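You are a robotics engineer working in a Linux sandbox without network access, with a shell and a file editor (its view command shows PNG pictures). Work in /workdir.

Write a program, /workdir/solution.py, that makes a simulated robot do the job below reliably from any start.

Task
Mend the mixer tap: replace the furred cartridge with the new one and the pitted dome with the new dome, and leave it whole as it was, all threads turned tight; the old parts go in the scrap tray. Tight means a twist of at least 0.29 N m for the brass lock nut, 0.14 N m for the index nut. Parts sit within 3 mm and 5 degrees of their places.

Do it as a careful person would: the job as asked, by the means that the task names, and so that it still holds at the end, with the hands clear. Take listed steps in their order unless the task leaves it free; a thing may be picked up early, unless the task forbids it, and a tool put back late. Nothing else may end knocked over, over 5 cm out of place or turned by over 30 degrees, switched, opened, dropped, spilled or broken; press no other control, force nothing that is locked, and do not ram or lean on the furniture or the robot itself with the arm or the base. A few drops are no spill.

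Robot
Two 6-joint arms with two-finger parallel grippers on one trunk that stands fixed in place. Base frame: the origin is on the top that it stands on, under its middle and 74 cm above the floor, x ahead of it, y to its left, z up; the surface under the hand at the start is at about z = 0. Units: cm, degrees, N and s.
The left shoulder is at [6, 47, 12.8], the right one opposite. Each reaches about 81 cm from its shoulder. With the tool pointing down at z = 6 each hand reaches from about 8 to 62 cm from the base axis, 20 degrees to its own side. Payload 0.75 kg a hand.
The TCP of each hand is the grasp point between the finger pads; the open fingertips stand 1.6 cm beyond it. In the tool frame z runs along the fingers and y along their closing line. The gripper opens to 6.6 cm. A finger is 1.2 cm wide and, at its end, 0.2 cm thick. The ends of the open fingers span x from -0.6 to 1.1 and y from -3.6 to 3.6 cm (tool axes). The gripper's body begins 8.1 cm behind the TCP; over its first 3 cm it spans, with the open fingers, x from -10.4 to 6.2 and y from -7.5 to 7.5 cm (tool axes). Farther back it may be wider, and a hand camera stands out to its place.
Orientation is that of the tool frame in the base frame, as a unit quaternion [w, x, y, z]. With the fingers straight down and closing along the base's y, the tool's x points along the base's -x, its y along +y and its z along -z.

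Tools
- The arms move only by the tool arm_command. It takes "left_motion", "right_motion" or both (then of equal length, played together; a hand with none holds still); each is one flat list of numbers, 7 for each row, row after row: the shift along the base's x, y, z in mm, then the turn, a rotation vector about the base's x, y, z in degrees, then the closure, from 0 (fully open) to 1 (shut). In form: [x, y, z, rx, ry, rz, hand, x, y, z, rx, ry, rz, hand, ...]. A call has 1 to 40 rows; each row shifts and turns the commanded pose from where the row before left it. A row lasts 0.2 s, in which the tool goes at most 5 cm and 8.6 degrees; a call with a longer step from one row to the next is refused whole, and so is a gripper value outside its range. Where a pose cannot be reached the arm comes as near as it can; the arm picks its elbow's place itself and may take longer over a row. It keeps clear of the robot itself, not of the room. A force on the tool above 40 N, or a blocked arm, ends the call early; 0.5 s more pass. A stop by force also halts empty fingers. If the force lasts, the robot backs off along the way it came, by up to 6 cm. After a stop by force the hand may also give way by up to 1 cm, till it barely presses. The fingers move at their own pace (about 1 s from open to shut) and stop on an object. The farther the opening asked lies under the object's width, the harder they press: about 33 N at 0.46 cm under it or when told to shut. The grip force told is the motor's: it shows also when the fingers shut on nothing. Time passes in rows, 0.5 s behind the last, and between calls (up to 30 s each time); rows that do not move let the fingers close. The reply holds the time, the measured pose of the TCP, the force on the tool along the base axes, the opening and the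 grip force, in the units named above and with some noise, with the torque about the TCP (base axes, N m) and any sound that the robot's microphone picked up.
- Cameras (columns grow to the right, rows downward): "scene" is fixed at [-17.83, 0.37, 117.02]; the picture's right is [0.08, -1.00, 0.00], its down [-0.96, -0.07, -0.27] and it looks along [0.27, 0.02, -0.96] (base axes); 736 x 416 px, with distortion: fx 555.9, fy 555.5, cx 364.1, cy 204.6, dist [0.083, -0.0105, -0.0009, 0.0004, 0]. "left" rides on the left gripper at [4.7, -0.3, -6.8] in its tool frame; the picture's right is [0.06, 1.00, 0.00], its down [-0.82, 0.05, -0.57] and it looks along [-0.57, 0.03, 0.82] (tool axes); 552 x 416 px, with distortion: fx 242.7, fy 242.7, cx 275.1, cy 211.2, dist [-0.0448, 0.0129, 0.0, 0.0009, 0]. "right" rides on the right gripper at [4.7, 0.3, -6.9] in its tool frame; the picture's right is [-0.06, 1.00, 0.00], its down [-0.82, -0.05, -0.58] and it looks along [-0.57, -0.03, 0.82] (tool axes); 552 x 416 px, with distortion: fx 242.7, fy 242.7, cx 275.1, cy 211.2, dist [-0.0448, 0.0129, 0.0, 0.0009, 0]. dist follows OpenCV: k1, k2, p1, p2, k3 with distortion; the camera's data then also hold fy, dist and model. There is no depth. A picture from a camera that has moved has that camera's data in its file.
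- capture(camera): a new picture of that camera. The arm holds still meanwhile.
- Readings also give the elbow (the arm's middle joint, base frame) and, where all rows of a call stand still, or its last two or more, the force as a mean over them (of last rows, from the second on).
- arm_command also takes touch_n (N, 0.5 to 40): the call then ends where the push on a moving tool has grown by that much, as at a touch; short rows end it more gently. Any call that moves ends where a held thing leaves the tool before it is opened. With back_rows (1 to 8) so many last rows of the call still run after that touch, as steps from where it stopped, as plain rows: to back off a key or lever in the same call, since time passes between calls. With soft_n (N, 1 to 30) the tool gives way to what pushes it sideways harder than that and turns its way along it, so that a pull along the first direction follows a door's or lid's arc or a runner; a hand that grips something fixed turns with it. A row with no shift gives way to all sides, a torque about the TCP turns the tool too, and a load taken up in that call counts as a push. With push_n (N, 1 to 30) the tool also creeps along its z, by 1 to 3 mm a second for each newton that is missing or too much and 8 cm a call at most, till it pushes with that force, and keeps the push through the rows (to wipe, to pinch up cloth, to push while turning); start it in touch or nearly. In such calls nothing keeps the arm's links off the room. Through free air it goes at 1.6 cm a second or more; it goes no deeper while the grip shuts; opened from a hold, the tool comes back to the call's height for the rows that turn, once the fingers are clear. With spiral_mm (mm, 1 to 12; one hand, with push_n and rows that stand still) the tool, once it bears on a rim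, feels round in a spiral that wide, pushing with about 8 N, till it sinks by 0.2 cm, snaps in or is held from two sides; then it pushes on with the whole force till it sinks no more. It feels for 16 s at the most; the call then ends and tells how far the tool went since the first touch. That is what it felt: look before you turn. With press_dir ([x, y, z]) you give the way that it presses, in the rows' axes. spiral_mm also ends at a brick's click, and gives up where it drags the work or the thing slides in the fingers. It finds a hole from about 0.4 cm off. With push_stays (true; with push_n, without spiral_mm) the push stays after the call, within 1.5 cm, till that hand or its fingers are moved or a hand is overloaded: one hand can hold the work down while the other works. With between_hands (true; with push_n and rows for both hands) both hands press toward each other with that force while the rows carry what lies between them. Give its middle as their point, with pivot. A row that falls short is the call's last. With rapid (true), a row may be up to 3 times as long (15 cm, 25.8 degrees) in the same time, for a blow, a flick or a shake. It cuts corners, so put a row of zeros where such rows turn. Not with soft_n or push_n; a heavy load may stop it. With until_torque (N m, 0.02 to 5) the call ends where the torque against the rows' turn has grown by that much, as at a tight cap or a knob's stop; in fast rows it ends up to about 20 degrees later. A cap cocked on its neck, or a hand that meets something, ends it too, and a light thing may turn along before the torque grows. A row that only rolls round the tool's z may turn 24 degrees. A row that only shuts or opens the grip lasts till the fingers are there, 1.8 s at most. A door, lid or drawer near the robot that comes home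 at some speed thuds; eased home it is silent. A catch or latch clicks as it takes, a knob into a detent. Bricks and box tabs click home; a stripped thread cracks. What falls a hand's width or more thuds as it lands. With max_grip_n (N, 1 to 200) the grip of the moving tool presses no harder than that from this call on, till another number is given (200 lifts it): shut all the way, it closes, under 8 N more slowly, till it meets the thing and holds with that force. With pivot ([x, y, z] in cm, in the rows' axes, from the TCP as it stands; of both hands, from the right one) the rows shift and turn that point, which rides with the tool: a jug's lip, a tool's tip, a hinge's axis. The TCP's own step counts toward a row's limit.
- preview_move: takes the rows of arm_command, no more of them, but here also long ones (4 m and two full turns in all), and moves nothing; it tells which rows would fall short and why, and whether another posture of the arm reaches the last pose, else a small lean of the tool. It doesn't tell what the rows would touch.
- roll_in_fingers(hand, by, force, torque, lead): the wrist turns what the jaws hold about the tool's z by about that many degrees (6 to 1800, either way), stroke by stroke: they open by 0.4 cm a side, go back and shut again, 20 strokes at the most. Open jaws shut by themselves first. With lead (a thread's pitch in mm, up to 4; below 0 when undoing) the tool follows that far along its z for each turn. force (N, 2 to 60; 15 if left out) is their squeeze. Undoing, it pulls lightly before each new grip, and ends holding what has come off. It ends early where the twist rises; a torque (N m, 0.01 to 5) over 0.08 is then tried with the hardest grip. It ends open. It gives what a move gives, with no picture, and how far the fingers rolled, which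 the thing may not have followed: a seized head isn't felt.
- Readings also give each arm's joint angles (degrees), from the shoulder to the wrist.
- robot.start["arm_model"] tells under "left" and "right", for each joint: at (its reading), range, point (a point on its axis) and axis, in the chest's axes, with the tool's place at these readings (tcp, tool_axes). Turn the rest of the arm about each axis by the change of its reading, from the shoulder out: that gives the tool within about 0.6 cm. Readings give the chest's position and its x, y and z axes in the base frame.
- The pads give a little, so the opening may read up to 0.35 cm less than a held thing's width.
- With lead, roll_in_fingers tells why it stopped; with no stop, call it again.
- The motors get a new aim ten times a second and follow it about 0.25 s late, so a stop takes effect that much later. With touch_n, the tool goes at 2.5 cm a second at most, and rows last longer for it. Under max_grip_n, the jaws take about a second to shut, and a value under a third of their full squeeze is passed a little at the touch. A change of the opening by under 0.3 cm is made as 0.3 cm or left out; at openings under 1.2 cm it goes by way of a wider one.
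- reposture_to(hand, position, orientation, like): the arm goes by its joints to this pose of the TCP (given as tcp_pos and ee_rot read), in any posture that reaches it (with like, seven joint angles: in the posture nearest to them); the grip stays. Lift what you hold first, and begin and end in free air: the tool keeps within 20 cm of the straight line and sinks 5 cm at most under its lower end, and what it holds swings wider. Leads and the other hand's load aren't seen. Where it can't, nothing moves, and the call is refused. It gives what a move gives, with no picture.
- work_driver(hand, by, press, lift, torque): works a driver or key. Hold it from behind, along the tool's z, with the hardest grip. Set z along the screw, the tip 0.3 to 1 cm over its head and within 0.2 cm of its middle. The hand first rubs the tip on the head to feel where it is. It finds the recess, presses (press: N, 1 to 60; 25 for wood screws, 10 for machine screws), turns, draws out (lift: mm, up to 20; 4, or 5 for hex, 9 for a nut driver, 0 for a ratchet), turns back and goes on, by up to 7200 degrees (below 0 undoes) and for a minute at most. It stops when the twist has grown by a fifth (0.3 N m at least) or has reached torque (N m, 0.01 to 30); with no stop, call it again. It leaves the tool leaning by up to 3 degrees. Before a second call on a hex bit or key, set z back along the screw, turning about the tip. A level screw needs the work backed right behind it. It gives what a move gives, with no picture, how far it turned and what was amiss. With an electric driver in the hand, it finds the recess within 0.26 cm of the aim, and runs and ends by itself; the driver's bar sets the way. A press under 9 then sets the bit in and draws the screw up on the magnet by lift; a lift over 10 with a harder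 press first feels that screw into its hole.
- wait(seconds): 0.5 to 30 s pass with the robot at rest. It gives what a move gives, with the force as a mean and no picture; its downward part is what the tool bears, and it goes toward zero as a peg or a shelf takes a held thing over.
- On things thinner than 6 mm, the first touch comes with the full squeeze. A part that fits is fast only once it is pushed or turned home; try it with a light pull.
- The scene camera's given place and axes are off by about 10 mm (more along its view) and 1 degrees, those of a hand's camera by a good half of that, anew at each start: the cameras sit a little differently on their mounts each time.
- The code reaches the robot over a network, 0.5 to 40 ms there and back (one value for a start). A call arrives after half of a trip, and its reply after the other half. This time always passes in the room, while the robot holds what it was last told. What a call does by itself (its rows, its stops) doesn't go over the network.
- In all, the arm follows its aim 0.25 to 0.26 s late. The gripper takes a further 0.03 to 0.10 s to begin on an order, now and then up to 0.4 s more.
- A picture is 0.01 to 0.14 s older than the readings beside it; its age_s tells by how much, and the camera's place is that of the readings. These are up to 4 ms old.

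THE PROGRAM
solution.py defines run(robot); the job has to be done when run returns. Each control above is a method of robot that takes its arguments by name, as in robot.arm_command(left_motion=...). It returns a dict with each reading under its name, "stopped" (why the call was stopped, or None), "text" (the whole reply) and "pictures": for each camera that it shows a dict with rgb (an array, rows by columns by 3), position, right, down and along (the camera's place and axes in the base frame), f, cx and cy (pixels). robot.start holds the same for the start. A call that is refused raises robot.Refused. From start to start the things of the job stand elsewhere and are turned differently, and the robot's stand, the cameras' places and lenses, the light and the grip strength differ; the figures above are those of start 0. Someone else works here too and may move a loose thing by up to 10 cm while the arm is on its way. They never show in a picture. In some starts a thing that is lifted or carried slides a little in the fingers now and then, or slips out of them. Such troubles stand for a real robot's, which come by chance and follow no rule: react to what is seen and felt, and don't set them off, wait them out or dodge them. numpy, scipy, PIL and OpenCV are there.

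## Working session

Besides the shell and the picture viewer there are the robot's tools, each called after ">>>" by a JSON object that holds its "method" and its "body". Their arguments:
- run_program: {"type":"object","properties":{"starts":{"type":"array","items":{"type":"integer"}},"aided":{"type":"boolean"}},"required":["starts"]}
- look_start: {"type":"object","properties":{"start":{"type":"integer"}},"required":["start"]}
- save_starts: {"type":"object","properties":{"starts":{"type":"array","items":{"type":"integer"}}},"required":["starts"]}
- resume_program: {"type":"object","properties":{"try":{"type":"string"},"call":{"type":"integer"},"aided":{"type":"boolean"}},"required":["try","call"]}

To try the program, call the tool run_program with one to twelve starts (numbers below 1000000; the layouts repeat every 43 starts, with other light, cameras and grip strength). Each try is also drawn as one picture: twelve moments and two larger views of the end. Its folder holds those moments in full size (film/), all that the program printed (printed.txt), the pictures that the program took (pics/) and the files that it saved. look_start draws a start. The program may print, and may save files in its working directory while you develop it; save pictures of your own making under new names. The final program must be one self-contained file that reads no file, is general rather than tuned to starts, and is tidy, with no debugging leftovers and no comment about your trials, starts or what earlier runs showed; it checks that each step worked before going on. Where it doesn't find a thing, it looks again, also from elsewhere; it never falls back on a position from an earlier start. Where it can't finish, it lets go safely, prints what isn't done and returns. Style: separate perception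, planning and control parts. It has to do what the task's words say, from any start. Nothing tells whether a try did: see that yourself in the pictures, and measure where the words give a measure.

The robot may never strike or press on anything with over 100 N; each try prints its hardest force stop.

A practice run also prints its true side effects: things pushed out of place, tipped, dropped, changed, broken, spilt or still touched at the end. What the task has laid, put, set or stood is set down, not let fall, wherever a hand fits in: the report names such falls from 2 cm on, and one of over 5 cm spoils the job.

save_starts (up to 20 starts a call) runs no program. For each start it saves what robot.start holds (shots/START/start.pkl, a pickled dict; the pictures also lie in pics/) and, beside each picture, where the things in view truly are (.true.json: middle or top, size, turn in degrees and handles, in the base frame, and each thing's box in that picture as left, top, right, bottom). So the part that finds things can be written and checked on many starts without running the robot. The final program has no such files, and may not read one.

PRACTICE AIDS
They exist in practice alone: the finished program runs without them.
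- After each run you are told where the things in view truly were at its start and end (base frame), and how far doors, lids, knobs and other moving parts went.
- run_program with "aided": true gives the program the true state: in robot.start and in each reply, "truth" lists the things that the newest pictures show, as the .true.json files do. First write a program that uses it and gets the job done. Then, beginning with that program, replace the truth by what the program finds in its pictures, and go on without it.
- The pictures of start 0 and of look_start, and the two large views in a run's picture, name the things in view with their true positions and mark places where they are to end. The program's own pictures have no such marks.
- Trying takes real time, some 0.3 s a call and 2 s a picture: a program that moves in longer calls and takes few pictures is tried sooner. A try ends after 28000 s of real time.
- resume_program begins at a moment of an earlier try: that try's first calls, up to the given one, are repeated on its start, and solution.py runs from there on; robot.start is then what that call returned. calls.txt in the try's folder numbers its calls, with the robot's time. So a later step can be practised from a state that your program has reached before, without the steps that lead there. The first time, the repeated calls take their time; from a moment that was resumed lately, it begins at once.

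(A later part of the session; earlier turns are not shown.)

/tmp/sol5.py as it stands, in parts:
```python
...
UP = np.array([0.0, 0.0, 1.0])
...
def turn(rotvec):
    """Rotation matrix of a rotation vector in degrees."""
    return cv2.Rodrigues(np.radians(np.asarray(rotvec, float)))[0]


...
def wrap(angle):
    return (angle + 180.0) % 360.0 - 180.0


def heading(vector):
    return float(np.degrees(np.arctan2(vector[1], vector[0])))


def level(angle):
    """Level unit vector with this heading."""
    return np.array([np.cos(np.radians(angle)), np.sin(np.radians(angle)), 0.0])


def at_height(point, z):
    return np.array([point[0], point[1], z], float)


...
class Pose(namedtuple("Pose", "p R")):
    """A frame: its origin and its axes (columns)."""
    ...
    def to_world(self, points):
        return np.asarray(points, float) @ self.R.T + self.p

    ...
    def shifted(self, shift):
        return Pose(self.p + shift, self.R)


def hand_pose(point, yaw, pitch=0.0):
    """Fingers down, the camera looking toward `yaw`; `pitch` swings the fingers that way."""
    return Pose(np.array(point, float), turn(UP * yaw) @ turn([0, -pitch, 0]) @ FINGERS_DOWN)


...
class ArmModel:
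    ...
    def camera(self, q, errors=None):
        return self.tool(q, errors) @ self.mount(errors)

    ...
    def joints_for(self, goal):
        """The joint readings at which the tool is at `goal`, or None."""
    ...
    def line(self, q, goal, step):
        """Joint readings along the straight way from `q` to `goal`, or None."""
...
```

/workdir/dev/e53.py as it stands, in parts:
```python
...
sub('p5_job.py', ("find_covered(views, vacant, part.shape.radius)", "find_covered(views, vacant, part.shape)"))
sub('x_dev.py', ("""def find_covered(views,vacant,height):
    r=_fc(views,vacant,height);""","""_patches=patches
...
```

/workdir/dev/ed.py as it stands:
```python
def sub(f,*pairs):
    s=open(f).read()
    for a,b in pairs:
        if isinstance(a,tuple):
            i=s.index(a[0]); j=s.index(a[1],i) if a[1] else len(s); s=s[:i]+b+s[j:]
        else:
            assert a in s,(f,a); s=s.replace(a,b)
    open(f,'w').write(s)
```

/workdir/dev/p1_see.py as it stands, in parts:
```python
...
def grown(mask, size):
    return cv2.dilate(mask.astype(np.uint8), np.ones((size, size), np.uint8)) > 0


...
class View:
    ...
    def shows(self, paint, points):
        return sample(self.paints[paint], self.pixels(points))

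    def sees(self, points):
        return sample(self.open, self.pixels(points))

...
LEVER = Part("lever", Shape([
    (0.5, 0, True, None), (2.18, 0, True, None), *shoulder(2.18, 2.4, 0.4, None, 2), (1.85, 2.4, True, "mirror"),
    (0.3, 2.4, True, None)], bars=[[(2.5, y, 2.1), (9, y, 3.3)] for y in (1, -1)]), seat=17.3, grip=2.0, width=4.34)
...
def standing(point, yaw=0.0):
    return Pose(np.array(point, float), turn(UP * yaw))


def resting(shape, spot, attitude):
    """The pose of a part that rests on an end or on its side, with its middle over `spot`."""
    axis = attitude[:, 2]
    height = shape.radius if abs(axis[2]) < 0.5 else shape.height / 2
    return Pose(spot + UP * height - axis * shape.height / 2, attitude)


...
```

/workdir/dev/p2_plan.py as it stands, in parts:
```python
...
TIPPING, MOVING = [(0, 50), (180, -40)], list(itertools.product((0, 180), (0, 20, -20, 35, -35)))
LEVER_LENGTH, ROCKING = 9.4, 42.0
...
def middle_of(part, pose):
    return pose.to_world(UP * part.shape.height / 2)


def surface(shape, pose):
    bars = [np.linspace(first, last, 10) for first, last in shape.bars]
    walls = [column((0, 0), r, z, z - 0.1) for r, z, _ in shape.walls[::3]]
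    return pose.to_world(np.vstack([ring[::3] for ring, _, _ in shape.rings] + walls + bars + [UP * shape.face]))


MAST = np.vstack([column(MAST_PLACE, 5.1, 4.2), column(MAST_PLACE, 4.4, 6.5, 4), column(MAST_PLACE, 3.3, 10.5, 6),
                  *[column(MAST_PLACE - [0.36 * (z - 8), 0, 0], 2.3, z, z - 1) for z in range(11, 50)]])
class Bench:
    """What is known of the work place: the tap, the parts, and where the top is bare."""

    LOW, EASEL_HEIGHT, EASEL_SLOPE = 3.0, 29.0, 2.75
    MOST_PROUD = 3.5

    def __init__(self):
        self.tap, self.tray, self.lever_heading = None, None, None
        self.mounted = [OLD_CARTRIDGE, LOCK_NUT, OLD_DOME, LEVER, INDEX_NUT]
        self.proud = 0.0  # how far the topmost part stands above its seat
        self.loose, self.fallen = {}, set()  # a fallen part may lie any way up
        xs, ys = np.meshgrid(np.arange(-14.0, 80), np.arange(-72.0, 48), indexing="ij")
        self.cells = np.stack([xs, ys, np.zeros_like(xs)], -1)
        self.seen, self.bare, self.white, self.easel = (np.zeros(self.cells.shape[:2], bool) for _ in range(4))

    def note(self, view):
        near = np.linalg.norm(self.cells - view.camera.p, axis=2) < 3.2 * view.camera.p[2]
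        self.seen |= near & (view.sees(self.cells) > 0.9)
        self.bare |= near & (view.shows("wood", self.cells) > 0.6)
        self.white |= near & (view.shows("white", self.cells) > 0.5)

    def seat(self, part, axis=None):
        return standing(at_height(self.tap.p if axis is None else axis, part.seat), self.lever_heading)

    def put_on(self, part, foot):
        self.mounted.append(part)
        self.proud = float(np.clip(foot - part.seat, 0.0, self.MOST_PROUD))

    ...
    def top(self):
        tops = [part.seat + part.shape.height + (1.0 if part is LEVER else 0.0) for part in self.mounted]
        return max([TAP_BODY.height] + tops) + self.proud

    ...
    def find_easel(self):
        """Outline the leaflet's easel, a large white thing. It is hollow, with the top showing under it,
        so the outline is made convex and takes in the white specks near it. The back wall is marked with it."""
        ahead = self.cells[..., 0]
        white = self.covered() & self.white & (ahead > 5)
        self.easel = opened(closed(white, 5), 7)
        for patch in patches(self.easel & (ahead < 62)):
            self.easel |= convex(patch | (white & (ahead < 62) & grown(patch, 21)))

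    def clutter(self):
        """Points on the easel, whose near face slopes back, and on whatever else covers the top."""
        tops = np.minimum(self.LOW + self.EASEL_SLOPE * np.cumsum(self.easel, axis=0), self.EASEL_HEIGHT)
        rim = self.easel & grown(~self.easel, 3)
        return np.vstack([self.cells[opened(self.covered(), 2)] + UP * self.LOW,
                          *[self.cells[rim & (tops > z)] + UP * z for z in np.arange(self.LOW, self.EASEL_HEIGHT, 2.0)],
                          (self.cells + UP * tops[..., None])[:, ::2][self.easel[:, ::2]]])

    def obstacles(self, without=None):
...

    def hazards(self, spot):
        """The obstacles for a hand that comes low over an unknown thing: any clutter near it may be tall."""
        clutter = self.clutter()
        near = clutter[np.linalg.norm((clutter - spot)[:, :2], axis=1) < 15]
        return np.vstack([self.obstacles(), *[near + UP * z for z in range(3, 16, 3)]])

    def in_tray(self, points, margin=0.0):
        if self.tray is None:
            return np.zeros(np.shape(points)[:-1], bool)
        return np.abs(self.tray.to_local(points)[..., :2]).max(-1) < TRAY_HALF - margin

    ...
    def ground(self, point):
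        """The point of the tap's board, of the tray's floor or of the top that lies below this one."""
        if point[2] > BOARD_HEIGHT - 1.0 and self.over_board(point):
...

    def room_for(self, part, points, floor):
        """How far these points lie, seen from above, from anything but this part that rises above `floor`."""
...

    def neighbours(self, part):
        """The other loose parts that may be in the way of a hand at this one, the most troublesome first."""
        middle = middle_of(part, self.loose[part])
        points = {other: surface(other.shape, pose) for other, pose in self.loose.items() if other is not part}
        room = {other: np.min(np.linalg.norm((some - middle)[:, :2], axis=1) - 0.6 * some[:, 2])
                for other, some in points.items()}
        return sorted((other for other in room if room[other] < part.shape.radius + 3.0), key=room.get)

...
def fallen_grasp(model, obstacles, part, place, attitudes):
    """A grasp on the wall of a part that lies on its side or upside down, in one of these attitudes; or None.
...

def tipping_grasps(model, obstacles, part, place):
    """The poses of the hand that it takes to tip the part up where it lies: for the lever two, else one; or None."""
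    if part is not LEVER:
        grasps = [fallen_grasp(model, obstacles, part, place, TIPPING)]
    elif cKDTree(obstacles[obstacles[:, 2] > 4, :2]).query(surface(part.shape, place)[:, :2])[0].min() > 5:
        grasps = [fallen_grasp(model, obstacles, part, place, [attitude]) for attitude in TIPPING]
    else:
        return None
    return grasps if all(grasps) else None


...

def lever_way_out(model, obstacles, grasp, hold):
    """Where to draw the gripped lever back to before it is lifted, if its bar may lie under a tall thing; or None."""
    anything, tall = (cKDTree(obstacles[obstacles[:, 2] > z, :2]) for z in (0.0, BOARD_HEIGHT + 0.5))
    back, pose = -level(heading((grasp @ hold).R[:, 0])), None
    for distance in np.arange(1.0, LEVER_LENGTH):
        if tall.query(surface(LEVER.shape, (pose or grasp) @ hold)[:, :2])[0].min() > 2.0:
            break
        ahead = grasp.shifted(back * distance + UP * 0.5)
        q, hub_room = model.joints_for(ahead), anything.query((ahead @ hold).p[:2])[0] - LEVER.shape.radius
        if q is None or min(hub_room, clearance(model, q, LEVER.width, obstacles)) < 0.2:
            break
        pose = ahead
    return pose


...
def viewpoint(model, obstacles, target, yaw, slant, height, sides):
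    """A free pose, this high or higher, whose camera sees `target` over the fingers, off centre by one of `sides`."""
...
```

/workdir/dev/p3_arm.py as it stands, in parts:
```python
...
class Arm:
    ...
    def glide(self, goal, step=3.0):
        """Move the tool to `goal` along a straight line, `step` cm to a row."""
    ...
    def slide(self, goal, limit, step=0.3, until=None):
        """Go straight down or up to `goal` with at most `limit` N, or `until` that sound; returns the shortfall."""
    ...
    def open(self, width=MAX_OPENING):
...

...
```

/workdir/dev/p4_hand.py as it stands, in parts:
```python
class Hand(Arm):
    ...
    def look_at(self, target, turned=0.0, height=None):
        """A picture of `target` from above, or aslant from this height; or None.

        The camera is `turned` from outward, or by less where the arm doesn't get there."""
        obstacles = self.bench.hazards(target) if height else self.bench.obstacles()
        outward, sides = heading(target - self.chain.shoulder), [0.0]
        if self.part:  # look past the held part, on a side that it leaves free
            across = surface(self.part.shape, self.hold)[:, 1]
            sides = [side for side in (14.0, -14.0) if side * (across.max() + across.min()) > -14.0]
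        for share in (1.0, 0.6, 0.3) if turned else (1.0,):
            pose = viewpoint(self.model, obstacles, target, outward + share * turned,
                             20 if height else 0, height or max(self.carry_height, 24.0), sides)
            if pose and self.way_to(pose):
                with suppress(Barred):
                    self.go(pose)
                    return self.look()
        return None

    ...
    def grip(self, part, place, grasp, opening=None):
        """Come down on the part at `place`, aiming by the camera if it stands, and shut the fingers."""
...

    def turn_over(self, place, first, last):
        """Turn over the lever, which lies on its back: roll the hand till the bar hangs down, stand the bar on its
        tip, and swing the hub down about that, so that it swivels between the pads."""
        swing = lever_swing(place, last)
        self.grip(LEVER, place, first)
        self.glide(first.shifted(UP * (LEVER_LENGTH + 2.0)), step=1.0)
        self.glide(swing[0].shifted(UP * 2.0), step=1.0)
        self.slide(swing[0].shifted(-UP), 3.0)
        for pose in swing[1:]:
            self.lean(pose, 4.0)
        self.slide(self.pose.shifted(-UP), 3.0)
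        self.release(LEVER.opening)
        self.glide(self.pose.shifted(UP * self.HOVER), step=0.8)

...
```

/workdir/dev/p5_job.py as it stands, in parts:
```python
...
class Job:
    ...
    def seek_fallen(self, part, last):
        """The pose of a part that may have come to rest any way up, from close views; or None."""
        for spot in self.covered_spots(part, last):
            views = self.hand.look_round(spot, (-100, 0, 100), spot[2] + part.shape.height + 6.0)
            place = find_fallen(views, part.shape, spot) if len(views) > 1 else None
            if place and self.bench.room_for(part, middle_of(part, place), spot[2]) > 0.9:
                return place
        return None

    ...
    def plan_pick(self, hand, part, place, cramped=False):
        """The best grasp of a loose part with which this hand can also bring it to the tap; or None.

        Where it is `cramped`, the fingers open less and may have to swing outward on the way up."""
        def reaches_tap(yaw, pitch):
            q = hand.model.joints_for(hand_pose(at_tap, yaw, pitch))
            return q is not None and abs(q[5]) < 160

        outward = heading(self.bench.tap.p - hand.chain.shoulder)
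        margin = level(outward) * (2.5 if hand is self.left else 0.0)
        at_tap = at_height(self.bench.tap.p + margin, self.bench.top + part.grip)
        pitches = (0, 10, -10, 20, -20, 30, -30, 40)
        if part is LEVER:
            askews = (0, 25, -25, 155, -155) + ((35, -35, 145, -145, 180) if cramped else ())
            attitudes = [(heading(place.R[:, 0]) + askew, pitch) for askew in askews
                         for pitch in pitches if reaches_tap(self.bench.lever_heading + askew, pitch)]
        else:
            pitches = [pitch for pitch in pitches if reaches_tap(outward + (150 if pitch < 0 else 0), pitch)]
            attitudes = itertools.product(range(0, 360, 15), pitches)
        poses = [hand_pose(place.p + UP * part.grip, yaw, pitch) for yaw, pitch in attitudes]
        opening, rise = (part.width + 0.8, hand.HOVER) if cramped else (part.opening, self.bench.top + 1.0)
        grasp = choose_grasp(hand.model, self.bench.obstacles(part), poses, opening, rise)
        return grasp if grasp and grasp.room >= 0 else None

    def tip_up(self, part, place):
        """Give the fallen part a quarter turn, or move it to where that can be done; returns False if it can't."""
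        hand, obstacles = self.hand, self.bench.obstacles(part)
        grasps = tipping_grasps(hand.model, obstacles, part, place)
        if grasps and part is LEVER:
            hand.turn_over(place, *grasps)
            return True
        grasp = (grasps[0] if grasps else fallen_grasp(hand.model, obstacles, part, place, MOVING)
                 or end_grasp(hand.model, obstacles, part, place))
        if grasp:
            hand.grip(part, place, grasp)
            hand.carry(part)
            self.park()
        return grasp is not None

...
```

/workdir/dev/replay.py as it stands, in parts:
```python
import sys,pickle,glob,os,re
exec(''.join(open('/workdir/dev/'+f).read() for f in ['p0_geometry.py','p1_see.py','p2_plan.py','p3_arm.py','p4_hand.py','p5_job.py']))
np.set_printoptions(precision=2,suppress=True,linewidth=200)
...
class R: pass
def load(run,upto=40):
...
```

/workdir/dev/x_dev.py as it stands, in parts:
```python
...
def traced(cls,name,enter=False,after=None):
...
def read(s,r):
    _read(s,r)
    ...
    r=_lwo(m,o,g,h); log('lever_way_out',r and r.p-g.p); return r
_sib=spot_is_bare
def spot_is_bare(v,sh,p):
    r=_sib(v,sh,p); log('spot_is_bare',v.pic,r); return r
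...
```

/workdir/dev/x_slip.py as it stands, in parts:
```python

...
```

```bash
cd /workdir/runs/083_start406 && L=$(grep -n "SLIP lever" log.txt | head -1 | cut -d: -f1); tail -n +$L log.txt | grep "SLIP\|TROUBLE\|find_covered\|find_fallen\|USE\|seek_" | head -40 | cut -c1-220; echo; cd ../083_start408; grep "SLIP\|TROUBLE\|find_fallen\|USE\|turn_over\|way_out\|> set_down" log.txt | cut -c1-220
```

```text
1427    SLIP lever [29.58 -6.22 22.  ] from tap [ 5.63 -6.69]
1431    !! TROUBLE in lower_onto_tap the part left the fingers p [29.61 -6.42 23.72] w 0.0
1440     > seek_fallen lever [29.58 -6.22  0.  ]/0
1450      find_covered [207, 208, 209] []
1459      find_covered [210, 211, 212] [(26.0, 6.3)]
1473      find_fallen [213, 214, 215] [25.95  6.33  4.3 ] [21.06  8.48  6.5 ]/side20 s0.19 all ['0.10', '0.10', '0.19', '0.19'] mid [22.19  8.88  6.5 ] [([56.7, 7.0, 1.2], 175)] 10s NO
1483      find_covered [216, 217, 218] [(29.2, -1.9)]
1497      find_fallen [219, 220, 221] [29.22 -1.93  0.  ] [24.43 -2.79  2.26]/y-63/t5 s0.21 all ['0.02', '0.21', '0.16', '0.20'] mid [24.53 -2.77  1.06] [([56.7, 7.0, 1.2], 175)] 9s NO
1509      find_covered [222, 223, 224] [(15.0, 13.5), (36.9, 21.4)]
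1525      find_fallen [225, 226, 227] [14.95 13.53  0.  ] [17.41 10.24  2.11]/side-9 s0.17 all ['0.00', '0.13', '0.15', '0.17'] mid [18.59 10.04  2.11] [([56.7, 7.0, 1.2], 175)] 9s NO
1540      find_fallen [228, 229, 230] [36.89 21.44  0.  ] [37.57 19.78  2.86]/y-78/t5 s0.22 all ['0.12', '0.22', '0.21', '0.20'] mid [37.55 19.88  1.66] [([56.7, 7.0, 1.2], 175)] 9s NO
1553      find_covered [231, 232, 233] [(6.7, -23.0), (-4.3, 5.9)]
1567      find_fallen [234, 235, 236] [  6.68 -23.01   0.  ] [  6.02 -23.45   2.24]/y-89/t5 s0.35 all ['0.17', '0.35', '0.21', '0.23'] mid [  6.02 -23.34   1.04] [([56.7, 7.0, 1.2], 175)] 9s OK
1576      !! TROUBLE in grip something is in the way of the fingers at the lever p [  5.91 -23.09   4.21] w 6.05
1583     > seek_fallen lever [  6.02 -23.45   2.24]/y-89/t5
1592      find_covered [238, 239, 240] [(2.5, -37.4), (21.5, -30.9), (5.3, -24.0), (1.8, -5.6)]
1606      find_fallen [241, 242, 243] [  5.29 -23.97   0.  ] [  4.66 -23.64   2.24]/y87/t5 s0.27 all ['0.16', '0.27', '0.19', '0.18'] mid [  4.6  -23.73   1.04] [([56.7, 7.0, 1.2], 175)] 9s OK
1616      !! TROUBLE in grip something is in the way of the fingers at the lever p [  4.79 -23.32   4.14] w 6.02
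1623     > seek_fallen lever [  4.66 -23.64   2.24]/y87/t5
1632      find_covered [245, 246, 247] [(2.2, -37.6), (21.9, -30.6), (5.4, -26.5), (5.6, -23.4)]
1646      find_fallen [248, 249, 250] [  5.63 -23.39   0.  ] [  5.92 -23.49   2.3 ]/y-270/t5 s0.27 all ['0.16', '0.27', '0.18', '0.18'] mid [  5.97 -23.58   1.11] [([56.7, 7.0, 1.2], 175)] 9s OK
1654      !! TROUBLE in grip something is in the way of the fingers at the lever p [  5.83 -23.28   4.18] w 6.05
1661     > seek_fallen lever [  5.92 -23.49   2.3 ]/y-270/t5
1670      find_covered [252, 253, 254] [(2.5, -37.4), (21.5, -30.9), (5.7, -23.5), (1.8, -5.7)]
1684      find_fallen [255, 256, 257] [  5.68 -23.53   0.  ] [  5.92 -23.43   2.17]/y-90/t5 s0.27 all ['0.17', '0.27', '0.18', '0.19'] mid [  5.92 -23.33   0.97] [([56.7, 7.0, 1.2], 175)] 9s OK
1693      !! TROUBLE in grip something is in the way of the fingers at the lever p [  5.77 -22.98   4.16] w 6.02
1700     > seek_fallen lever [  5.92 -23.43   2.17]/y-90/t5
1709      find_covered [259, 260, 261] [(2.6, -37.4), (21.6, -30.8), (3.2, -25.6), (5.5, -23.3), (1.8, -5.7)]
1723      find_fallen [262, 263, 264] [  5.46 -23.33   0.  ] [  5.77 -23.47   2.28]/y-92/t5 s0.28 all ['0.19', '0.28', '0.18', '0.18'] mid [  5.72 -23.38   1.08] [([56.7, 7.0, 1.2], 175)] 9s NO
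1738      find_fallen [265, 266, 267] [  3.25 -25.6    0.  ] [  4.69 -24.35   2.28]/y78/t5 s0.25 all ['0.20', '0.25', '0.17', '0.17'] mid [  4.76 -24.27   1.09] [([56.7, 7.0, 1.2], 175)] 9s NO
1753      find_fallen [268, 269, 270] [ 21.59 -30.81   0.4 ] [ 19.22 -35.08   2.66]/side-160 s0.30 all ['0.08', '0.19', '0.29', '0.30'] mid [ 18.1  -35.5    2.66] [([56.7, 7.0, 1.2], 175)] 9s OK
1764      find_covered [271, 272, 273] [(5.4, -22.9), (-5.3, 5.8)]
1774      find_fallen [274, 275] [-5.26  5.75  0.  ] [-6.55  2.26  2.16]/side4 s0.31 all ['0.15', '0.25', '0.31', '0.24'] mid [-5.36  2.35  2.16] [([56.7, 7.0, 1.2], 175)] 6s OK
1779      find_covered [276] []
1782      find_covered [277] []
1791      find_covered [278, 279, 280] []
1800      find_covered [281, 282, 283] [(24.7, 6.7), (27.7, 7.4), (22.8, 7.7)]
1815      find_fallen [284, 285, 286] [22.75  7.7   4.3 ] [23.48 11.66  6.63]/y-79/t5 s0.18 all ['0.06', '0.18', '0.18', '0.17'] mid [23.47 11.76  5.43] [([56.7, 7.0, 1.2], 175)] 9s NO
1831      find_fallen [287, 288, 289] [24.74  6.74  4.3 ] [24.65  2.96  6.3 ]/side-178 s0.19 all ['0.08', '0.18', '0.17', '0.19'] mid [23.45  2.92  6.3 ] [([56.7, 7.0, 1.2], 175)] 9s NO
1846      find_fallen [290, 291, 292] [27.7   7.37  4.3 ] [29.11 11.79  6.4 ]/side11 s0.17 all ['0.06', '0.14', '0.17', '0.16'] mid [30.29 12.02  6.4 ] [([56.7, 7.0, 1.2], 175)] 9s NO

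 194   > set_down [ 15. -22.   0.]/-120
 247   > set_down [ 42. -33.   0.]/-19
 299   > set_down [ 26.59 -38.71   0.4 ]/75
 401   > set_down [ 29. -22.   0.]/-135
 402    SLIP lock nut [ 34.95 -29.44  22.29] from tap [ 11.04 -24.64]
 406    !! TROUBLE in set_down the part left the fingers p [ 34.71 -29.44  25.44] w 0.0
 441      find_fallen [46, 47, 48] [ 34.65 -27.92   0.  ] [ 34.62 -28.01  -0.05]/0 s0.75 all ['0.75', '0.19', '0.49'] mid [ 34.62 -28.01   1.6 ] [([34.7, -28.2, 1.7], 0)] 2s OK
 467   > set_down [ 28. -22.   0.]/-15
 528   > set_down [ 21.85 -33.32   0.4 ]/75
 857    !! TROUBLE in grip the lever is not where it was p [ 42.07 -32.79   5.29] w 6.07
 874   lever_way_out None
 878    SLIP lever [ 35.93 -33.47  13.15] from tap [ 12.02 -28.67]
 882    !! TROUBLE in lower_onto_tap the part left the fingers p [ 35.92 -33.43  15.08] w 0.0
 915      find_fallen [87, 88, 89] [ 33.49 -38.81   0.  ] [ 33.4  -37.08   2.25]/side159 s0.22 all ['0.16', '0.22', '0.22', '0.22'] mid [ 32.29 -36.65   2.25] [([30.2, -37.7, 3.6], 146)] 10s NO
 930      find_fallen [90, 91, 92] [ 28.66 -37.19   0.4 ] [ 29.   -35.11   2.44]/side70 s0.28 all ['0.05', '0.24', '0.28', '0.24'] mid [ 29.41 -33.98   2.44] [([30.2, -37.7, 3.6], 146)] 9s OK
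 956      find_fallen [96, 97, 98] [ 61.35 -48.62   0.  ] [ 66.12 -52.17   2.08]/side120 s0.28 all ['0.13', '0.21', '0.21', '0.28'] mid [ 65.52 -51.13   2.08] [([30.2, -37.7, 3.6], 146)] 8s OK
 973      find_fallen [99, 100, 101] [ 72.85 -33.05   0.  ] [ 75.93 -32.08   2.29]/y-84/t5 s0.15 all ['0.02', '0.15', '0.13', '0.13'] mid [ 75.92 -31.97   1.09] [([30.2, -37.7, 3.6], 146)] 9s NO
1029      find_fallen [114, 115, 116] [25.74  0.86  4.3 ] [22.67 -0.14  6.45]/side-151 s0.33 all ['0.16', '0.15', '0.30', '0.33'] mid [21.62 -0.72  6.45] [([30.2, -37.7, 3.6], 146)] 9s OK
1053      find_fallen [120, 121, 122] [27.61 -8.36  4.3 ] [25.46 -6.26  6.63]/side-9 s0.19 all ['0.00', '0.16', '0.19', '0.16'] mid [26.64 -6.44  6.63] [([30.2, -37.7, 3.6], 146)] 9s NO
1072      find_fallen [124, 125, 126] [ 33.87 -38.84   0.  ] [ 29.32 -35.21   2.24]/side-31 s0.22 all ['0.15', '0.22', '0.22', '0.22'] mid [ 30.35 -35.83   2.24] [([30.2, -37.7, 3.6], 146)] 9s NO
1072     USE left
1224      find_fallen [163, 164, 165] [ 25.96 -10.67   4.3 ] [ 31.32 -14.7    6.51]/side-151 s0.24 all ['0.00', '0.13', '0.24', '0.21'] mid [ 30.28 -15.28   6.51] [([30.2, -37.7, 3.6], 146)] 9s NO
1234     !! TROUBLE in locate the lever is not to be seen p [ 25.15 -13.78  23.48] w 6.59
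1243   USE right
1270      find_fallen [173, 174, 175] [ 33.39 -38.8    0.  ] [ 29.12 -35.     2.04]/side-31 s0.24 all ['0.20', '0.23', '0.22', '0.24'] mid [ 30.16 -35.61   2.04] [([30.2, -37.7, 3.6], 146)] 9s NO
1285      find_fallen [176, 177, 178] [ 28.53 -37.18   0.4 ] [ 28.66 -35.51   2.78]/side-31 s0.27 all ['0.04', '0.24', '0.27', '0.27'] mid [ 29.69 -36.12   2.78] [([30.2, -37.7, 3.6], 146)] 9s OK
1294      !! TROUBLE in grip something is in the way of the fingers at the lever p [ 29.91 -35.85   5.81] w 5.96
1330      find_fallen [185, 186, 187] [ 27.64 -36.53   0.4 ] [ 28.82 -35.01   2.33]/side70 s0.35 all ['0.05', '0.14', '0.35', '0.25'] mid [ 29.23 -33.89   2.33] [([30.4, -37.7, 3.4], 148)] 9s OK
1345      find_fallen [188, 189, 190] [ 33.9  -38.76   0.  ] [ 30.31 -35.57   2.03]/side-41 s0.26 all ['0.19', '0.25', '0.24', '0.26'] mid [ 31.22 -36.35   2.03] [([30.4, -37.7, 3.4], 148)] 10s NO
1370      find_fallen [194, 195, 196] [ 62.58 -47.78   0.  ] [ 64.24 -50.84   2.34]/side-126 s0.22 all ['0.09', '0.14', '0.22', '0.16'] mid [ 63.53 -51.81   2.34] [([30.4, -37.7, 3.4], 148)] 10s NO
1420      find_fallen [207, 208, 209] [25.05  0.75  4.3 ] [22.31  0.38  6.53]/side-151 s0.46 all ['0.17', '0.22', '0.33', '0.46'] mid [21.26 -0.2   6.53] [([30.4, -37.7, 3.4], 148)] 9s OK
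1436      find_fallen [210, 211, 212] [27.54  2.36  4.3 ] [22.04 -3.08  6.48]/side50 s0.22 all ['0.10', '0.14', '0.22', '0.16'] mid [22.82 -2.17  6.48] [([30.4, -37.7, 3.4], 148)] 10s NO
1462      find_fallen [216, 217, 218] [27.65 -8.36  4.3 ] [24.97 -5.8   6.74]/side-11 s0.21 all ['0.00', '0.16', '0.21', '0.16'] mid [26.15 -6.02  6.74] [([30.4, -37.7, 3.4], 148)] 9s NO
1480      find_fallen [220, 221, 222] [ 33.96 -38.71   0.  ] [ 33.54 -38.22   2.42]/y-31/t5 s0.25 all ['0.19', '0.25', '0.24', '0.24'] mid [ 33.56 -38.12   1.23] [([30.4, -37.7, 3.4], 148)] 10s NO
1480     USE left
1514      find_fallen [229, 230] [ 12.34 -37.77   0.  ] [ 12.79 -41.97   2.09]/side-17 s0.46 all ['0.10', '0.24', '0.46', '0.28'] mid [ 13.94 -42.32   2.09] [([30.4, -37.7, 3.4], 148)] 6s OK
1549      find_fallen [237, 238, 239] [ 32.2  -37.22   0.  ] [ 29.8  -34.62   2.41]/y-27/t5 s0.29 all ['0.24', '0.29', '0.27', '0.27'] mid [ 29.69 -34.6    1.21] [([30.4, -37.7, 3.4], 148)] 9s NO
1572      find_fallen [243, 244] [  4.56 -30.29   0.  ] [  4.84 -28.14   0.25]/-53 s0.33 all ['0.33', '0.35', '0.32', '0.29'] mid [  4.84 -28.14   1.45] [([30.4, -37.7, 3.4], 148)] 6s OK
1617      find_fallen [253, 254, 255] [ 25.98 -10.55   4.3 ] [ 31.38 -14.67   6.67]/side-150 s0.23 all ['0.04', '0.14', '0.23', '0.22'] mid [ 30.34 -15.27   6.67] [([30.4, -37.7, 3.4], 148)] 9s NO
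1635      find_fallen [259, 260] [ 15.92 -35.38   0.  ] [ 19.16 -38.28   2.2 ]/side155 s0.39 all ['0.24', '0.29', '0.33', '0.39'] mid [ 18.07 -37.76   2.2 ] [([30.4, -37.7, 3.4], 148)] 7s OK
1635    !! TROUBLE in stand_up the lever has fallen over and can't be stood up p [ 14.18 -19.93  13.45] w 6.59
1635   USE right
1661   > set_down [  9. -13.   0.]/30
1714   > set_down [ 29. -23.   0.]/120
1754      find_fallen [275, 276, 277] [ 28.5  -35.78   0.4 ] [ 33.3  -38.86   0.37]/150 s0.27 all ['0.27', '0.16', '0.24', '0.25'] mid [ 33.3  -38.86   1.57] [([30.7, -37.6, 3.3], 149)] 9s OK
1768   lever_way_out None
1959    !! TROUBLE in lower_onto_tap the lever doesn't sit right in the fingers p [22.85 -4.33 21.9 ] w 4.18
1965    > set_down [ 41. -19.   0.]/-1
2009      find_fallen [298, 299, 300] [ 41.55 -16.7    0.  ] [ 40.51 -19.18   2.49]/y-120/t5 s0.62 all ['0.28', '0.62', '0.23', '0.22'] mid [ 40.58 -19.1    1.29] [([42.3, -16.2, 1.2], 175)] 9s OK
2009     > turn_over [ 40.51 -19.18   2.49]/y-120/t5 [ 40.27 -19.63   2.33]/y60/t50 [ 40.15 -19.83   2.1 ]/y-120/t40
2088      find_fallen [304, 305, 306] [ 42.4  -15.77   0.  ] [ 40.09 -19.11  -0.04]/53 s0.59 all ['0.59', '0.31', '0.20', '0.23'] mid [ 40.09 -19.11   1.16] [([42.2, -16.5, 1.7], 0)] 9s OK
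2103   lever_way_out None
2431    > set_down [ 24.71 -40.16   0.4 ]/-30
2486     SLIP furred cartridge [  9.98 -29.8   23.08] from tap [-13.93 -25.  ]
2490     !! TROUBLE in locate_tray the part left the fingers p [ 10.02 -30.07  28.2 ] w 0.0
2525     find_fallen [340, 341, 342] [  5.9 -20.5   0. ] [  9.55 -27.73   1.7 ]/side117 s0.47 all ['0.01', '0.47'] mid [  7.31 -23.27   1.7 ] [([7.4, -23.4, 1.8], 90)] 4s OK
2549       find_fallen [346, 347, 348] [  5.99 -20.72   0.  ] [  9.56 -27.74   1.64]/side117 s0.49 all ['0.00', '0.49'] mid [  7.31 -23.28   1.64] [([7.4, -23.4, 1.8], 90)] 4s OK
2568       > set_down [  9. -13.   0.]/165
2620    > set_down [ 21.78 -33.4    0.4 ]/-30
```

```bash
cd /workdir/runs/083_start405 && grep "SLIP\|TROUBLE\|find_fallen\|USE\|turn_over\|way_out\|> set_down\|plan_pick\|TAP" log.txt | head -16| cut -c1-220; echo; cd ../083_start409; grep "SLIP\|TROUBLE\|find_fallen\|USE\|turn_over\|_grasp\|> set_down\|TAP" log.txt | head -14 | cut -c1-220; echo; cd ../083_start403; grep "SLIP\|TROUBLE\|find_fallen\|USE\|turn_over\|_grasp\|> set_down\|TAP\|plan_pick\|way_out" log.txt | head -50 | cut -c1-220
```

```text
  67 TAP [23.92 -4.78  0.  ]/0 true [24. -5.  0.] lever 119.1 tray [ 33.9 -30.6   0. ]/113 [33.9, -30.9, 1.3] [('new cartridge', array([ 9.59, -7.11, -0.06]), [9.7, -7.3, 5.0]), ('new dome', array([ 17.89, -16.38,  -0.13
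 177   SLIP index nut [ 19.97 -20.97  22.47] from tap [ -3.96 -16.2 ]
 181   !! TROUBLE in park the part left the fingers p [ 19.95 -21.03  24.46] w 0.0
 213      find_fallen [28, 29, 30] [ 27.21 -20.4    0.  ] [ 27.04 -20.4   -0.02]/0 s0.71 all ['0.71', '0.25', '0.55'] mid [ 27.04 -20.4    0.78] [([27.0, -20.6, 0.8], 0)] 1s OK
 213   plan_pick right index nut [ 27.04 -20.4   -0.02]/0 False -> [ 27.04 -20.4    1.98]/y-45/t0 room 2.6
 213   plan_pick right index nut [ 27.04 -20.4   -0.02]/0 -> [ 27.04 -20.4    1.98]/y-45/t0 room 2.6
 234   > set_down [  6. -18.   0.]/150
 283   SLIP lever [ 27.91 -30.52  22.46] from tap [  3.99 -25.74]
 287   !! TROUBLE in park the part left the fingers p [ 28.03 -30.6   24.41] w 0.0
 316      find_fallen [42, 43, 44] [ 32.64 -28.67   0.4 ] [ 29.69 -29.44   0.34]/14 s0.71 all ['0.71', '0.33', '0.32', '0.26'] mid [ 29.69 -29.44   1.54] [([33.0, -28.9, 2.1], 0)] 11s OK
 316   plan_pick right lever [ 29.69 -29.44   0.34]/14 False -> None
 316   plan_pick left lever [ 29.69 -29.44   0.34]/14 False -> None
 316   plan_pick right lever [ 29.69 -29.44   0.34]/14 True -> None
 316   plan_pick left lever [ 29.69 -29.44   0.34]/14 True -> None
 316   plan_pick right lever [ 29.69 -29.44   0.34]/14 -> None
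 316   plan_pick right lever [ 29.69 -29.44   0.34]/14 -> None

  67 TAP [24.    0.05  0.  ]/0 true [24.  0.  0.] lever 120.1 tray [ 18.97 -21.83   0.  ]/77 [18.9, -21.9, 1.3] [('new cartridge', array([32.53, -8.34, -0.1 ]), [32.4, -8.4, 5.0]), ('new dome', array([13.43, -5.61, -0.05
 182   SLIP index nut [27.21 -5.05 22.34] from tap [ 3.21 -5.1 ]
 186   !! TROUBLE in park the part left the fingers p [27.31 -5.26 24.35] w 0.0
 222      find_fallen [28, 29, 30] [24.82  5.05  4.3 ] [22.29  4.47  5.45]/side-14 s0.13 all ['0.00', '0.13', '0.09'] mid [23.06  4.28  5.45] [([30.4, -5.7, 0.8], 180)] 1s NO
 249      find_fallen [34, 35, 36] [30.33 -6.03  0.  ] [30.45 -5.66  1.43]/y-180/t0 s0.31 all ['0.00', '0.30', '0.31'] mid [30.45 -5.66  0.63] [([30.4, -5.7, 0.8], 180)] 1s OK
 249     fallen_grasp 2 None
 249     fallen_grasp 10 None
 249     end_grasp None
 249    !! TROUBLE in stand_up the index nut has fallen over and can't be stood up p [34.35 -7.59 12.51] w 4.0
 275   > set_down [ 36. -18.   0.]/45
 317      find_fallen [46, 47, 48] [30.5 -6.   0. ] [30.4  -5.69  1.47]/y-180/t0 s0.40 all ['0.00', '0.30', '0.40'] mid [30.4  -5.69  0.67] [([30.4, -5.7, 0.8], 180)] 2s OK
 317     fallen_grasp 2 None
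 317     fallen_grasp 10 None
 317     end_grasp None

  67 TAP [18.91 -4.79  0.  ]/0 true [19. -5.  0.] lever 120.2 tray [ 23.55 -36.13   0.  ]/102 [23.7, -36.3, 1.3] [('new cartridge', array([ 27.78, -23.01,  -0.03]), [27.7, -23.3, 5.0]), ('new dome', array([ 28.06, -14.3 
 185   > set_down [ 11. -22.   0.]/-120
 235   > set_down [ 40. -20.   0.]/-2
 237    SLIP lever [ 40.11 -19.86   6.54] from tap [ 21.2  -15.07]
 241    !! TROUBLE in set_down the part left the fingers p [ 39.99 -19.85   8.19] w 0.0
 273      find_fallen [34, 35, 36] [ 45.35 -27.8    0.  ] [ 44.75 -27.55   2.49]/y-156/t5 s0.56 all ['0.25', '0.56', '0.16', '0.14'] mid [ 44.85 -27.51   1.29] [([48.2, -26.3, 1.2], 175)] 12s OK
 273     fallen_grasp 1 None
 273     fallen_grasp 1 None
 273     fallen_grasp 10 [ 45.06 -27.42   2.49]/y24/t0
 289     lever_way_out None
 297      > set_down [ 39.99 -26.     2.4 ]/y-110/t0
 343      find_fallen [43, 44, 45] [ 40.46 -23.89   0.  ] [ 39.71 -26.57   2.49]/y-112/t5 s0.61 all ['0.32', '0.61', '0.23', '0.22'] mid [ 39.78 -26.49   1.29] [([41.1, -23.4, 1.2], 175)] 12s OK
 343     fallen_grasp 1 [ 39.54 -27.06   2.32]/y68/t50
 343     fallen_grasp 1 [ 39.46 -27.28   2.1 ]/y-112/t40
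 343     > turn_over [ 39.71 -26.57   2.49]/y-112/t5 [ 39.54 -27.06   2.32]/y68/t50 [ 39.46 -27.28   2.1 ]/y-112/t40
 430      find_fallen [49, 50, 51] [ 38.96 -26.31   0.  ] [ 39.63 -26.59  -0.08]/52 s0.53 all ['0.53', '0.26', '0.16', '0.17'] mid [ 39.63 -26.59   1.12] [([41.9, -24.0, 1.7], 0)] 11s OK
 430   plan_pick right lever [ 39.63 -26.59  -0.08]/52 False -> [ 39.63 -26.59   1.92]/y27/t0 room 5.1
 430   plan_pick right lever [ 39.63 -26.59  -0.08]/52 -> [ 39.63 -26.59   1.92]/y27/t0 room 5.1
 448   lever_way_out None
 456   > set_down [ 40. -20.   0.]/-2
 510   > set_down [ 21.66 -38.83   0.4 ]/105
 603   SLIP lock nut [22.34 -9.39 22.15] from tap [ 3.43 -4.6 ]
 607   !! TROUBLE in park the part left the fingers p [22.27 -9.45 25.04] w 0.0
 681      find_fallen [83, 84, 85] [34.4 -6.8  0. ] [37.17 -7.9   2.38]/side112 s0.17 all ['0.00', '0.17', '0.09'] mid [36.55 -6.37  2.38] [([23.9, 28.5, 2.4], 90)] 2s NO
 696      find_fallen [86, 87, 88] [33.39 -3.23  0.  ] [33.67 -0.65  2.23]/side15 s0.18 all ['0.00', '0.18', '0.11'] mid [35.26 -0.23  2.23] [([23.9, 28.5, 2.4], 90)] 2s NO
 712      find_fallen [89, 90, 91] [10.11  6.86  0.  ] [13.91  5.86  2.43]/side120 s0.10 all ['0.00', '0.10', '0.08'] mid [13.08  7.29  2.43] [] 2s NO
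 727      find_fallen [92, 93, 94] [22.45 26.99  0.  ] [22.28 29.71  2.39]/side-27 s0.55 all ['0.24', '0.55', '0.23'] mid [23.75 28.96  2.39] [([23.9, 28.5, 2.4], 90)] 2s OK
 727     fallen_grasp 2 None
 727     fallen_grasp 10 None
 727     end_grasp None
 727    USE left
 797      find_fallen [109, 110, 111] [23.05 28.92  0.  ] [21.29 29.69  2.24]/side-23 s0.48 all ['0.20', '0.48', '0.21'] mid [22.81 29.03  2.24] [([23.9, 28.5, 2.4], 90)] 1s OK
 797     fallen_grasp 2 None
 797     fallen_grasp 10 [22.14 29.32  2.92]/y-203/t35
 807      !! TROUBLE in grip something is in the way of the fingers at the lock nut p [22.18 29.38  4.48] w 6.6
 812   USE right
 840      find_fallen [115, 116, 117] [23.46 28.54  0.  ] [22.33 29.69  2.38]/side-28 s0.58 all ['0.23', '0.58', '0.21'] mid [23.79 28.92  2.38] [([23.9, 28.5, 2.4], 90)] 1s OK
 840     fallen_grasp 2 None
 840     fallen_grasp 10 None
 840     end_grasp None
 840    USE left
 867      find_fallen [121, 122, 123] [23.07 28.86  0.  ] [21.32 29.69  2.25]/side-24 s0.47 all ['0.19', '0.47', '0.20'] mid [22.83 29.02  2.25] [([23.9, 28.5, 2.4], 90)] 2s OK
 867     fallen_grasp 2 None
 867     fallen_grasp 10 [22.16 29.32  2.92]/y-204/t35
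 879      !! TROUBLE in grip something is in the way of the fingers at the lock nut p [22.39 29.47  4.34] w 6.6
 883   USE right
 910      find_fallen [127, 128, 129] [23.46 28.59  0.  ] [22.36 29.73  2.34]/side-27 s0.59 all ['0.23', '0.59', '0.20'] mid [23.83 28.97  2.34] [([23.9, 28.5, 2.4], 90)] 2s OK
 910     fallen_grasp 2 None
 910     fallen_grasp 10 None
 910     end_grasp None
```

```bash
cd /workdir/dev && cat > /tmp/e3.py <<'EOF'
import sys; sys.path.insert(0,'/workdir/dev')
from ed import sub
sub('p2_plan.py',
('''    LOW, EASEL_HEIGHT, EASEL_SLOPE = 3.0, 29.0, 2.75
''','''    LOW, EASEL_HEIGHT, EASEL_SLOPE = 3.0, 29.0, 2.75
    FAR = 62.0  # a large white thing that is farther ahead is the wall
    ARM_FOOT = 12.5
'''),
('''        self.seen, self.bare, self.white, self.easel = (np.zeros(self.cells.shape[:2], bool) for _ in range(4))
''','''        self.seen, self.bare, self.roomy, self.white, self.easel = np.zeros((5, *xs.shape), bool)
'''),
(('    def note(self, view):','    def seat('),'''    def note(self, view):
        """Take in what a picture shows of the top. A cell is roomy once a picture has shown it bare all round."""
        near = np.linalg.norm(self.cells - view.camera.p, axis=2) < 3.2 * view.camera.p[2]
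        bare = near & (view.shows("wood", self.cells) > 0.6)
        for part in self.loose.keys() - self.fallen:
            bare |= np.linalg.norm(self.cells - self.loose[part].p, axis=2) < part.shape.radius + 0.5
        self.seen |= near & (view.sees(self.cells) > 0.9)
        self.bare |= bare
        self.roomy |= ~grown(~bare, 3)
        self.white |= near & (view.shows("white", self.cells) > 0.5)

'''),
('''self.easel & (ahead < 62)''','''self.easel & (ahead < self.FAR)'''),
('''white & (ahead < 62)''','''white & (ahead < self.FAR)'''),
('''        """Points on the easel, whose near face slopes back, and on whatever else covers the top."""
''','''        """Points on the easel, whose near face slopes back, on the wall and on whatever else covers the top."""
'''),
('''        rim = self.easel & grown''','''        tops[self.cells[..., 0] >= self.FAR] = self.EASEL_HEIGHT
        rim = self.easel & grown'''),
(('    def hazards(self','    def in_tray'),'''    def hazards(self, spot, shoulder):
        """The obstacles for a hand that comes low over an unknown thing: any clutter near it may be tall."""
        clutter = self.clutter()
        to_spot, to_arm = (np.linalg.norm((clutter - point)[:, :2], axis=1) for point in (spot, shoulder))
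        near = clutter[(to_spot < 15) & (to_arm > self.ARM_FOOT)]
        return np.vstack([self.obstacles(), *[near + UP * z for z in range(3, 16, 3)]])

'''),
('''    def neighbours(self, part):''','''    def admits(self, part, place, floor):
        """Whether a thing seen at `place` can be this part: it rests on `floor`, where no other thing is or was."""
        spot = self.ground(middle_of(part, place))
        was_free = spot[2] > 0 or self.roomy[np.abs(self.cells - spot).max(2) <= 0.5].any()
        return was_free and abs(spot[2] - floor) < 1.0 and self.room_for(part, spot, floor) > 0.9

    def neighbours(self, part):'''),
(('def tipping_grasps(','def lever_way_out'),'''def tipping_poses(model, obstacles, part, place):
    """The poses of the hand that it takes to tip the part up where it lies, the grasp first; or None."""
    if part is not LEVER:
        grasp = fallen_grasp(model, obstacles, part, place, TIPPING)
        return grasp and [grasp]
    if cKDTree(obstacles[obstacles[:, 2] > 4, :2]).query(surface(part.shape, place)[:, :2])[0].min() < 5:
        return None
    first, last = (fallen_grasp(model, obstacles, part, place, [attitude]) for attitude in TIPPING)
    if not (first and last):
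        return None
    swing = lever_swing(place, last)
    poses = [first, first.shifted(UP * (LEVER_LENGTH + 2.0)), swing[0].shifted(UP * 2.0), *swing]
    passable = all(model.line(model.joints_for(pose), ahead, 2.0) for pose, ahead in zip(poses, poses[1:]))
    return poses if passable else None


def lever_swing(place, last):
    """Poses of the hand, ending near `last`, that swing the lever's hub down to `place` about the tip of its bar."""
    along = level(heading(place.R[:, 0]))
    hub = at_height(place.to_world(UP * (LEVER.grip - 1.0)), 1.4)
    poses = []
    for slope in np.arange(66.0, 10.0, -2.5):
        flatter = turn(np.cross(along, UP) * max(slope - 30.0, 0.0) * 0.45)
        angle = np.radians(slope)
        moved = at_height(hub, 0) + LEVER_LENGTH * (along * (1 - np.cos(angle)) + UP * np.sin(angle))
        poses.append(Pose(moved + flatter @ (last.p - hub), flatter @ last.R))
    return poses


'''))
sub('p4_hand.py',
('self.bench.hazards(target) if','self.bench.hazards(target, self.chain.shoulder) if'),
('def turn_over(self, place, first, last):','def turn_over(self, place, poses):'),
('''        swing = lever_swing(place, last)
        self.grip(LEVER, place, first)
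        self.glide(first.shifted(UP * (LEVER_LENGTH + 2.0)), step=1.0)
        self.glide(swing[0].shifted(UP * 2.0), step=1.0)
        self.slide(swing[0].shifted(-UP), 3.0)
        for pose in swing[1:]:
''','''        grasp, lifted, rolled, on_tip, *swing = poses
        self.grip(LEVER, place, grasp)
        self.glide(lifted, step=1.0)
        self.glide(rolled, step=1.0)
        self.slide(on_tip.shifted(-UP), 3.0)
        for pose in swing:
'''))
sub('p5_job.py',
('''            if place and self.bench.room_for(part, middle_of(part, place), spot[2]) > 0.9:''','''            if place and self.bench.admits(part, place, spot[2]):'''),
('''        grasps = tipping_grasps(hand.model, obstacles, part, place)
        if grasps and part is LEVER:
            hand.turn_over(place, *grasps)
            return True
        grasp = (grasps[0] if grasps else''','''        poses = tipping_poses(hand.model, obstacles, part, place)
        if poses and part is LEVER:
            hand.turn_over(place, poses)
            return True
        grasp = (poses[0] if poses else'''),
('tipping_grasps','tipping_poses'),
('''the fingers open less and may have to swing outward on the way up."""''','''the fingers open less, may grip higher and may swing outward on the way up."""'''),
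('''        poses = [hand_pose(place.p + UP * part.grip, yaw, pitch) for yaw, pitch in attitudes]
''','''        grips = (part.grip, part.grip + min(0.8, part.shape.height / 3)) if cramped else (part.grip,)
        poses = [hand_pose(place.p + UP * grip, yaw, pitch) for yaw, pitch in attitudes for grip in grips]
'''))
EOF
python3 /tmp/e3.py && awk 'length>120' p[0-5]*.py; cat > /tmp/t1.py <<'EOF'
exec(open('/workdir/dev/replay.py').read())
import time
job,view=load('083_start410'); b=job.bench; h=job.right; m=h.model; b.mounted=b.mounted[:2]
t=np.array([15.9,-31.5,0]); obs=b.hazards(t,h.chain.shoulder); out=heading(t-h.chain.shoulder)
for turned in (-100,-60,-30,0,30,60,100):
    p=viewpoint(m,obs,t,out+turned,20,10.4,[0.0]); print(turned,p and p.p)
for reach in (25,28,32,36,40,44):
    row=[]
    for turned in range(-180,180,20):
        spot=at_height(h.chain.shoulder,0)+level(30)*reach
        place=resting(LEVER.shape,spot,turn(UP*(30+turned+180))@turn([0,-175,0]))
        f=all(fallen_grasp(m,MAST,LEVER,place,[a]) for a in TIPPING)
        row.append('%4d:%s'%(wrap(heading(place.R[:,0])-30),'OK' if tipping_poses(m,MAST,LEVER,place) else 'xx' if f else '--'))
    print(reach,*row)
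job,view=load('083_start405'); b=job.bench; b.mounted=b.mounted[:3]
t0=time.time(); g=job.plan_pick(job.right,LEVER,standing((29.69,-29.44,0.34),14),True); print(g,time.time()-t0)
EOF
python3 /tmp/t1.py
```

```text
-100 [ 13.56 -29.35  10.4 ]
-60 [ 12.73 -31.36  10.4 ]
-30 [ 12.07 -33.49  10.4 ]
0 [ 15.28 -32.47  10.4 ]
30 [ 15.89 -31.72  10.4 ]
60 [ 16.  -31.7  10.4]
100 [ 21.06 -33.65  10.4 ]
25 -180:-- -160:-- -140:-- -120:OK -100:OK  -80:OK  -60:OK  -40:OK  -20:OK    0:--   20:OK   40:OK   60:OK   80:OK  100:OK  120:OK  140:OK  160:--
28 -180:-- -160:-- -140:OK -120:OK -100:OK  -80:OK  -60:OK  -40:OK  -20:OK    0:--   20:OK   40:OK   60:OK   80:OK  100:OK  120:OK  140:OK  160:--
32 -180:-- -160:-- -140:OK -120:OK -100:OK  -80:OK  -60:OK  -40:OK  -20:OK    0:--   20:OK   40:OK   60:OK   80:OK  100:OK  120:OK  140:OK  160:--
36 -180:-- -160:-- -140:OK -120:OK -100:OK  -80:OK  -60:OK  -40:OK  -20:OK    0:--   20:OK   40:OK   60:OK   80:OK  100:OK  120:OK  140:OK  160:--
40 -180:-- -160:-- -140:xx -120:OK -100:OK  -80:OK  -60:OK  -40:OK  -20:OK    0:--   20:OK   40:OK   60:OK   80:OK  100:OK  120:OK  140:xx  160:--
44 -180:-- -160:-- -140:-- -120:OK -100:OK  -80:OK  -60:OK  -40:OK  -20:OK    0:--   20:OK   40:OK   60:OK   80:OK  100:OK  120:OK  140:--  160:--
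Grasp(pose=Pose(p=array([ 29.69, -29.44,   3.14]), R=array([[-0.78, -0.63,  0.  ],
       [-0.63,  0.78,  0.  ],
       [ 0.  ,  0.  , -1.  ]])), opening=5.14, room=np.float64(0.0400010755621355), cost=np.float64(2.284956409167293)) 0.5953335762023926
```

```bash
cd /workdir/dev && python3 - <<'EOF'
from ed import sub
sub('x_dev.py',("_sib=spot_is_bare\n","traced(Bench,'admits')\n_sib=spot_is_bare\n"))
EOF
./mk.sh p0_geometry.py p1_see.py p2_plan.py p3_arm.py p4_hand.py p5_job.py x_dev.py x_slip.py; grep -n "tipping_grasps" p[0-5]*.py x_*.py
```

```text
(no output)
```

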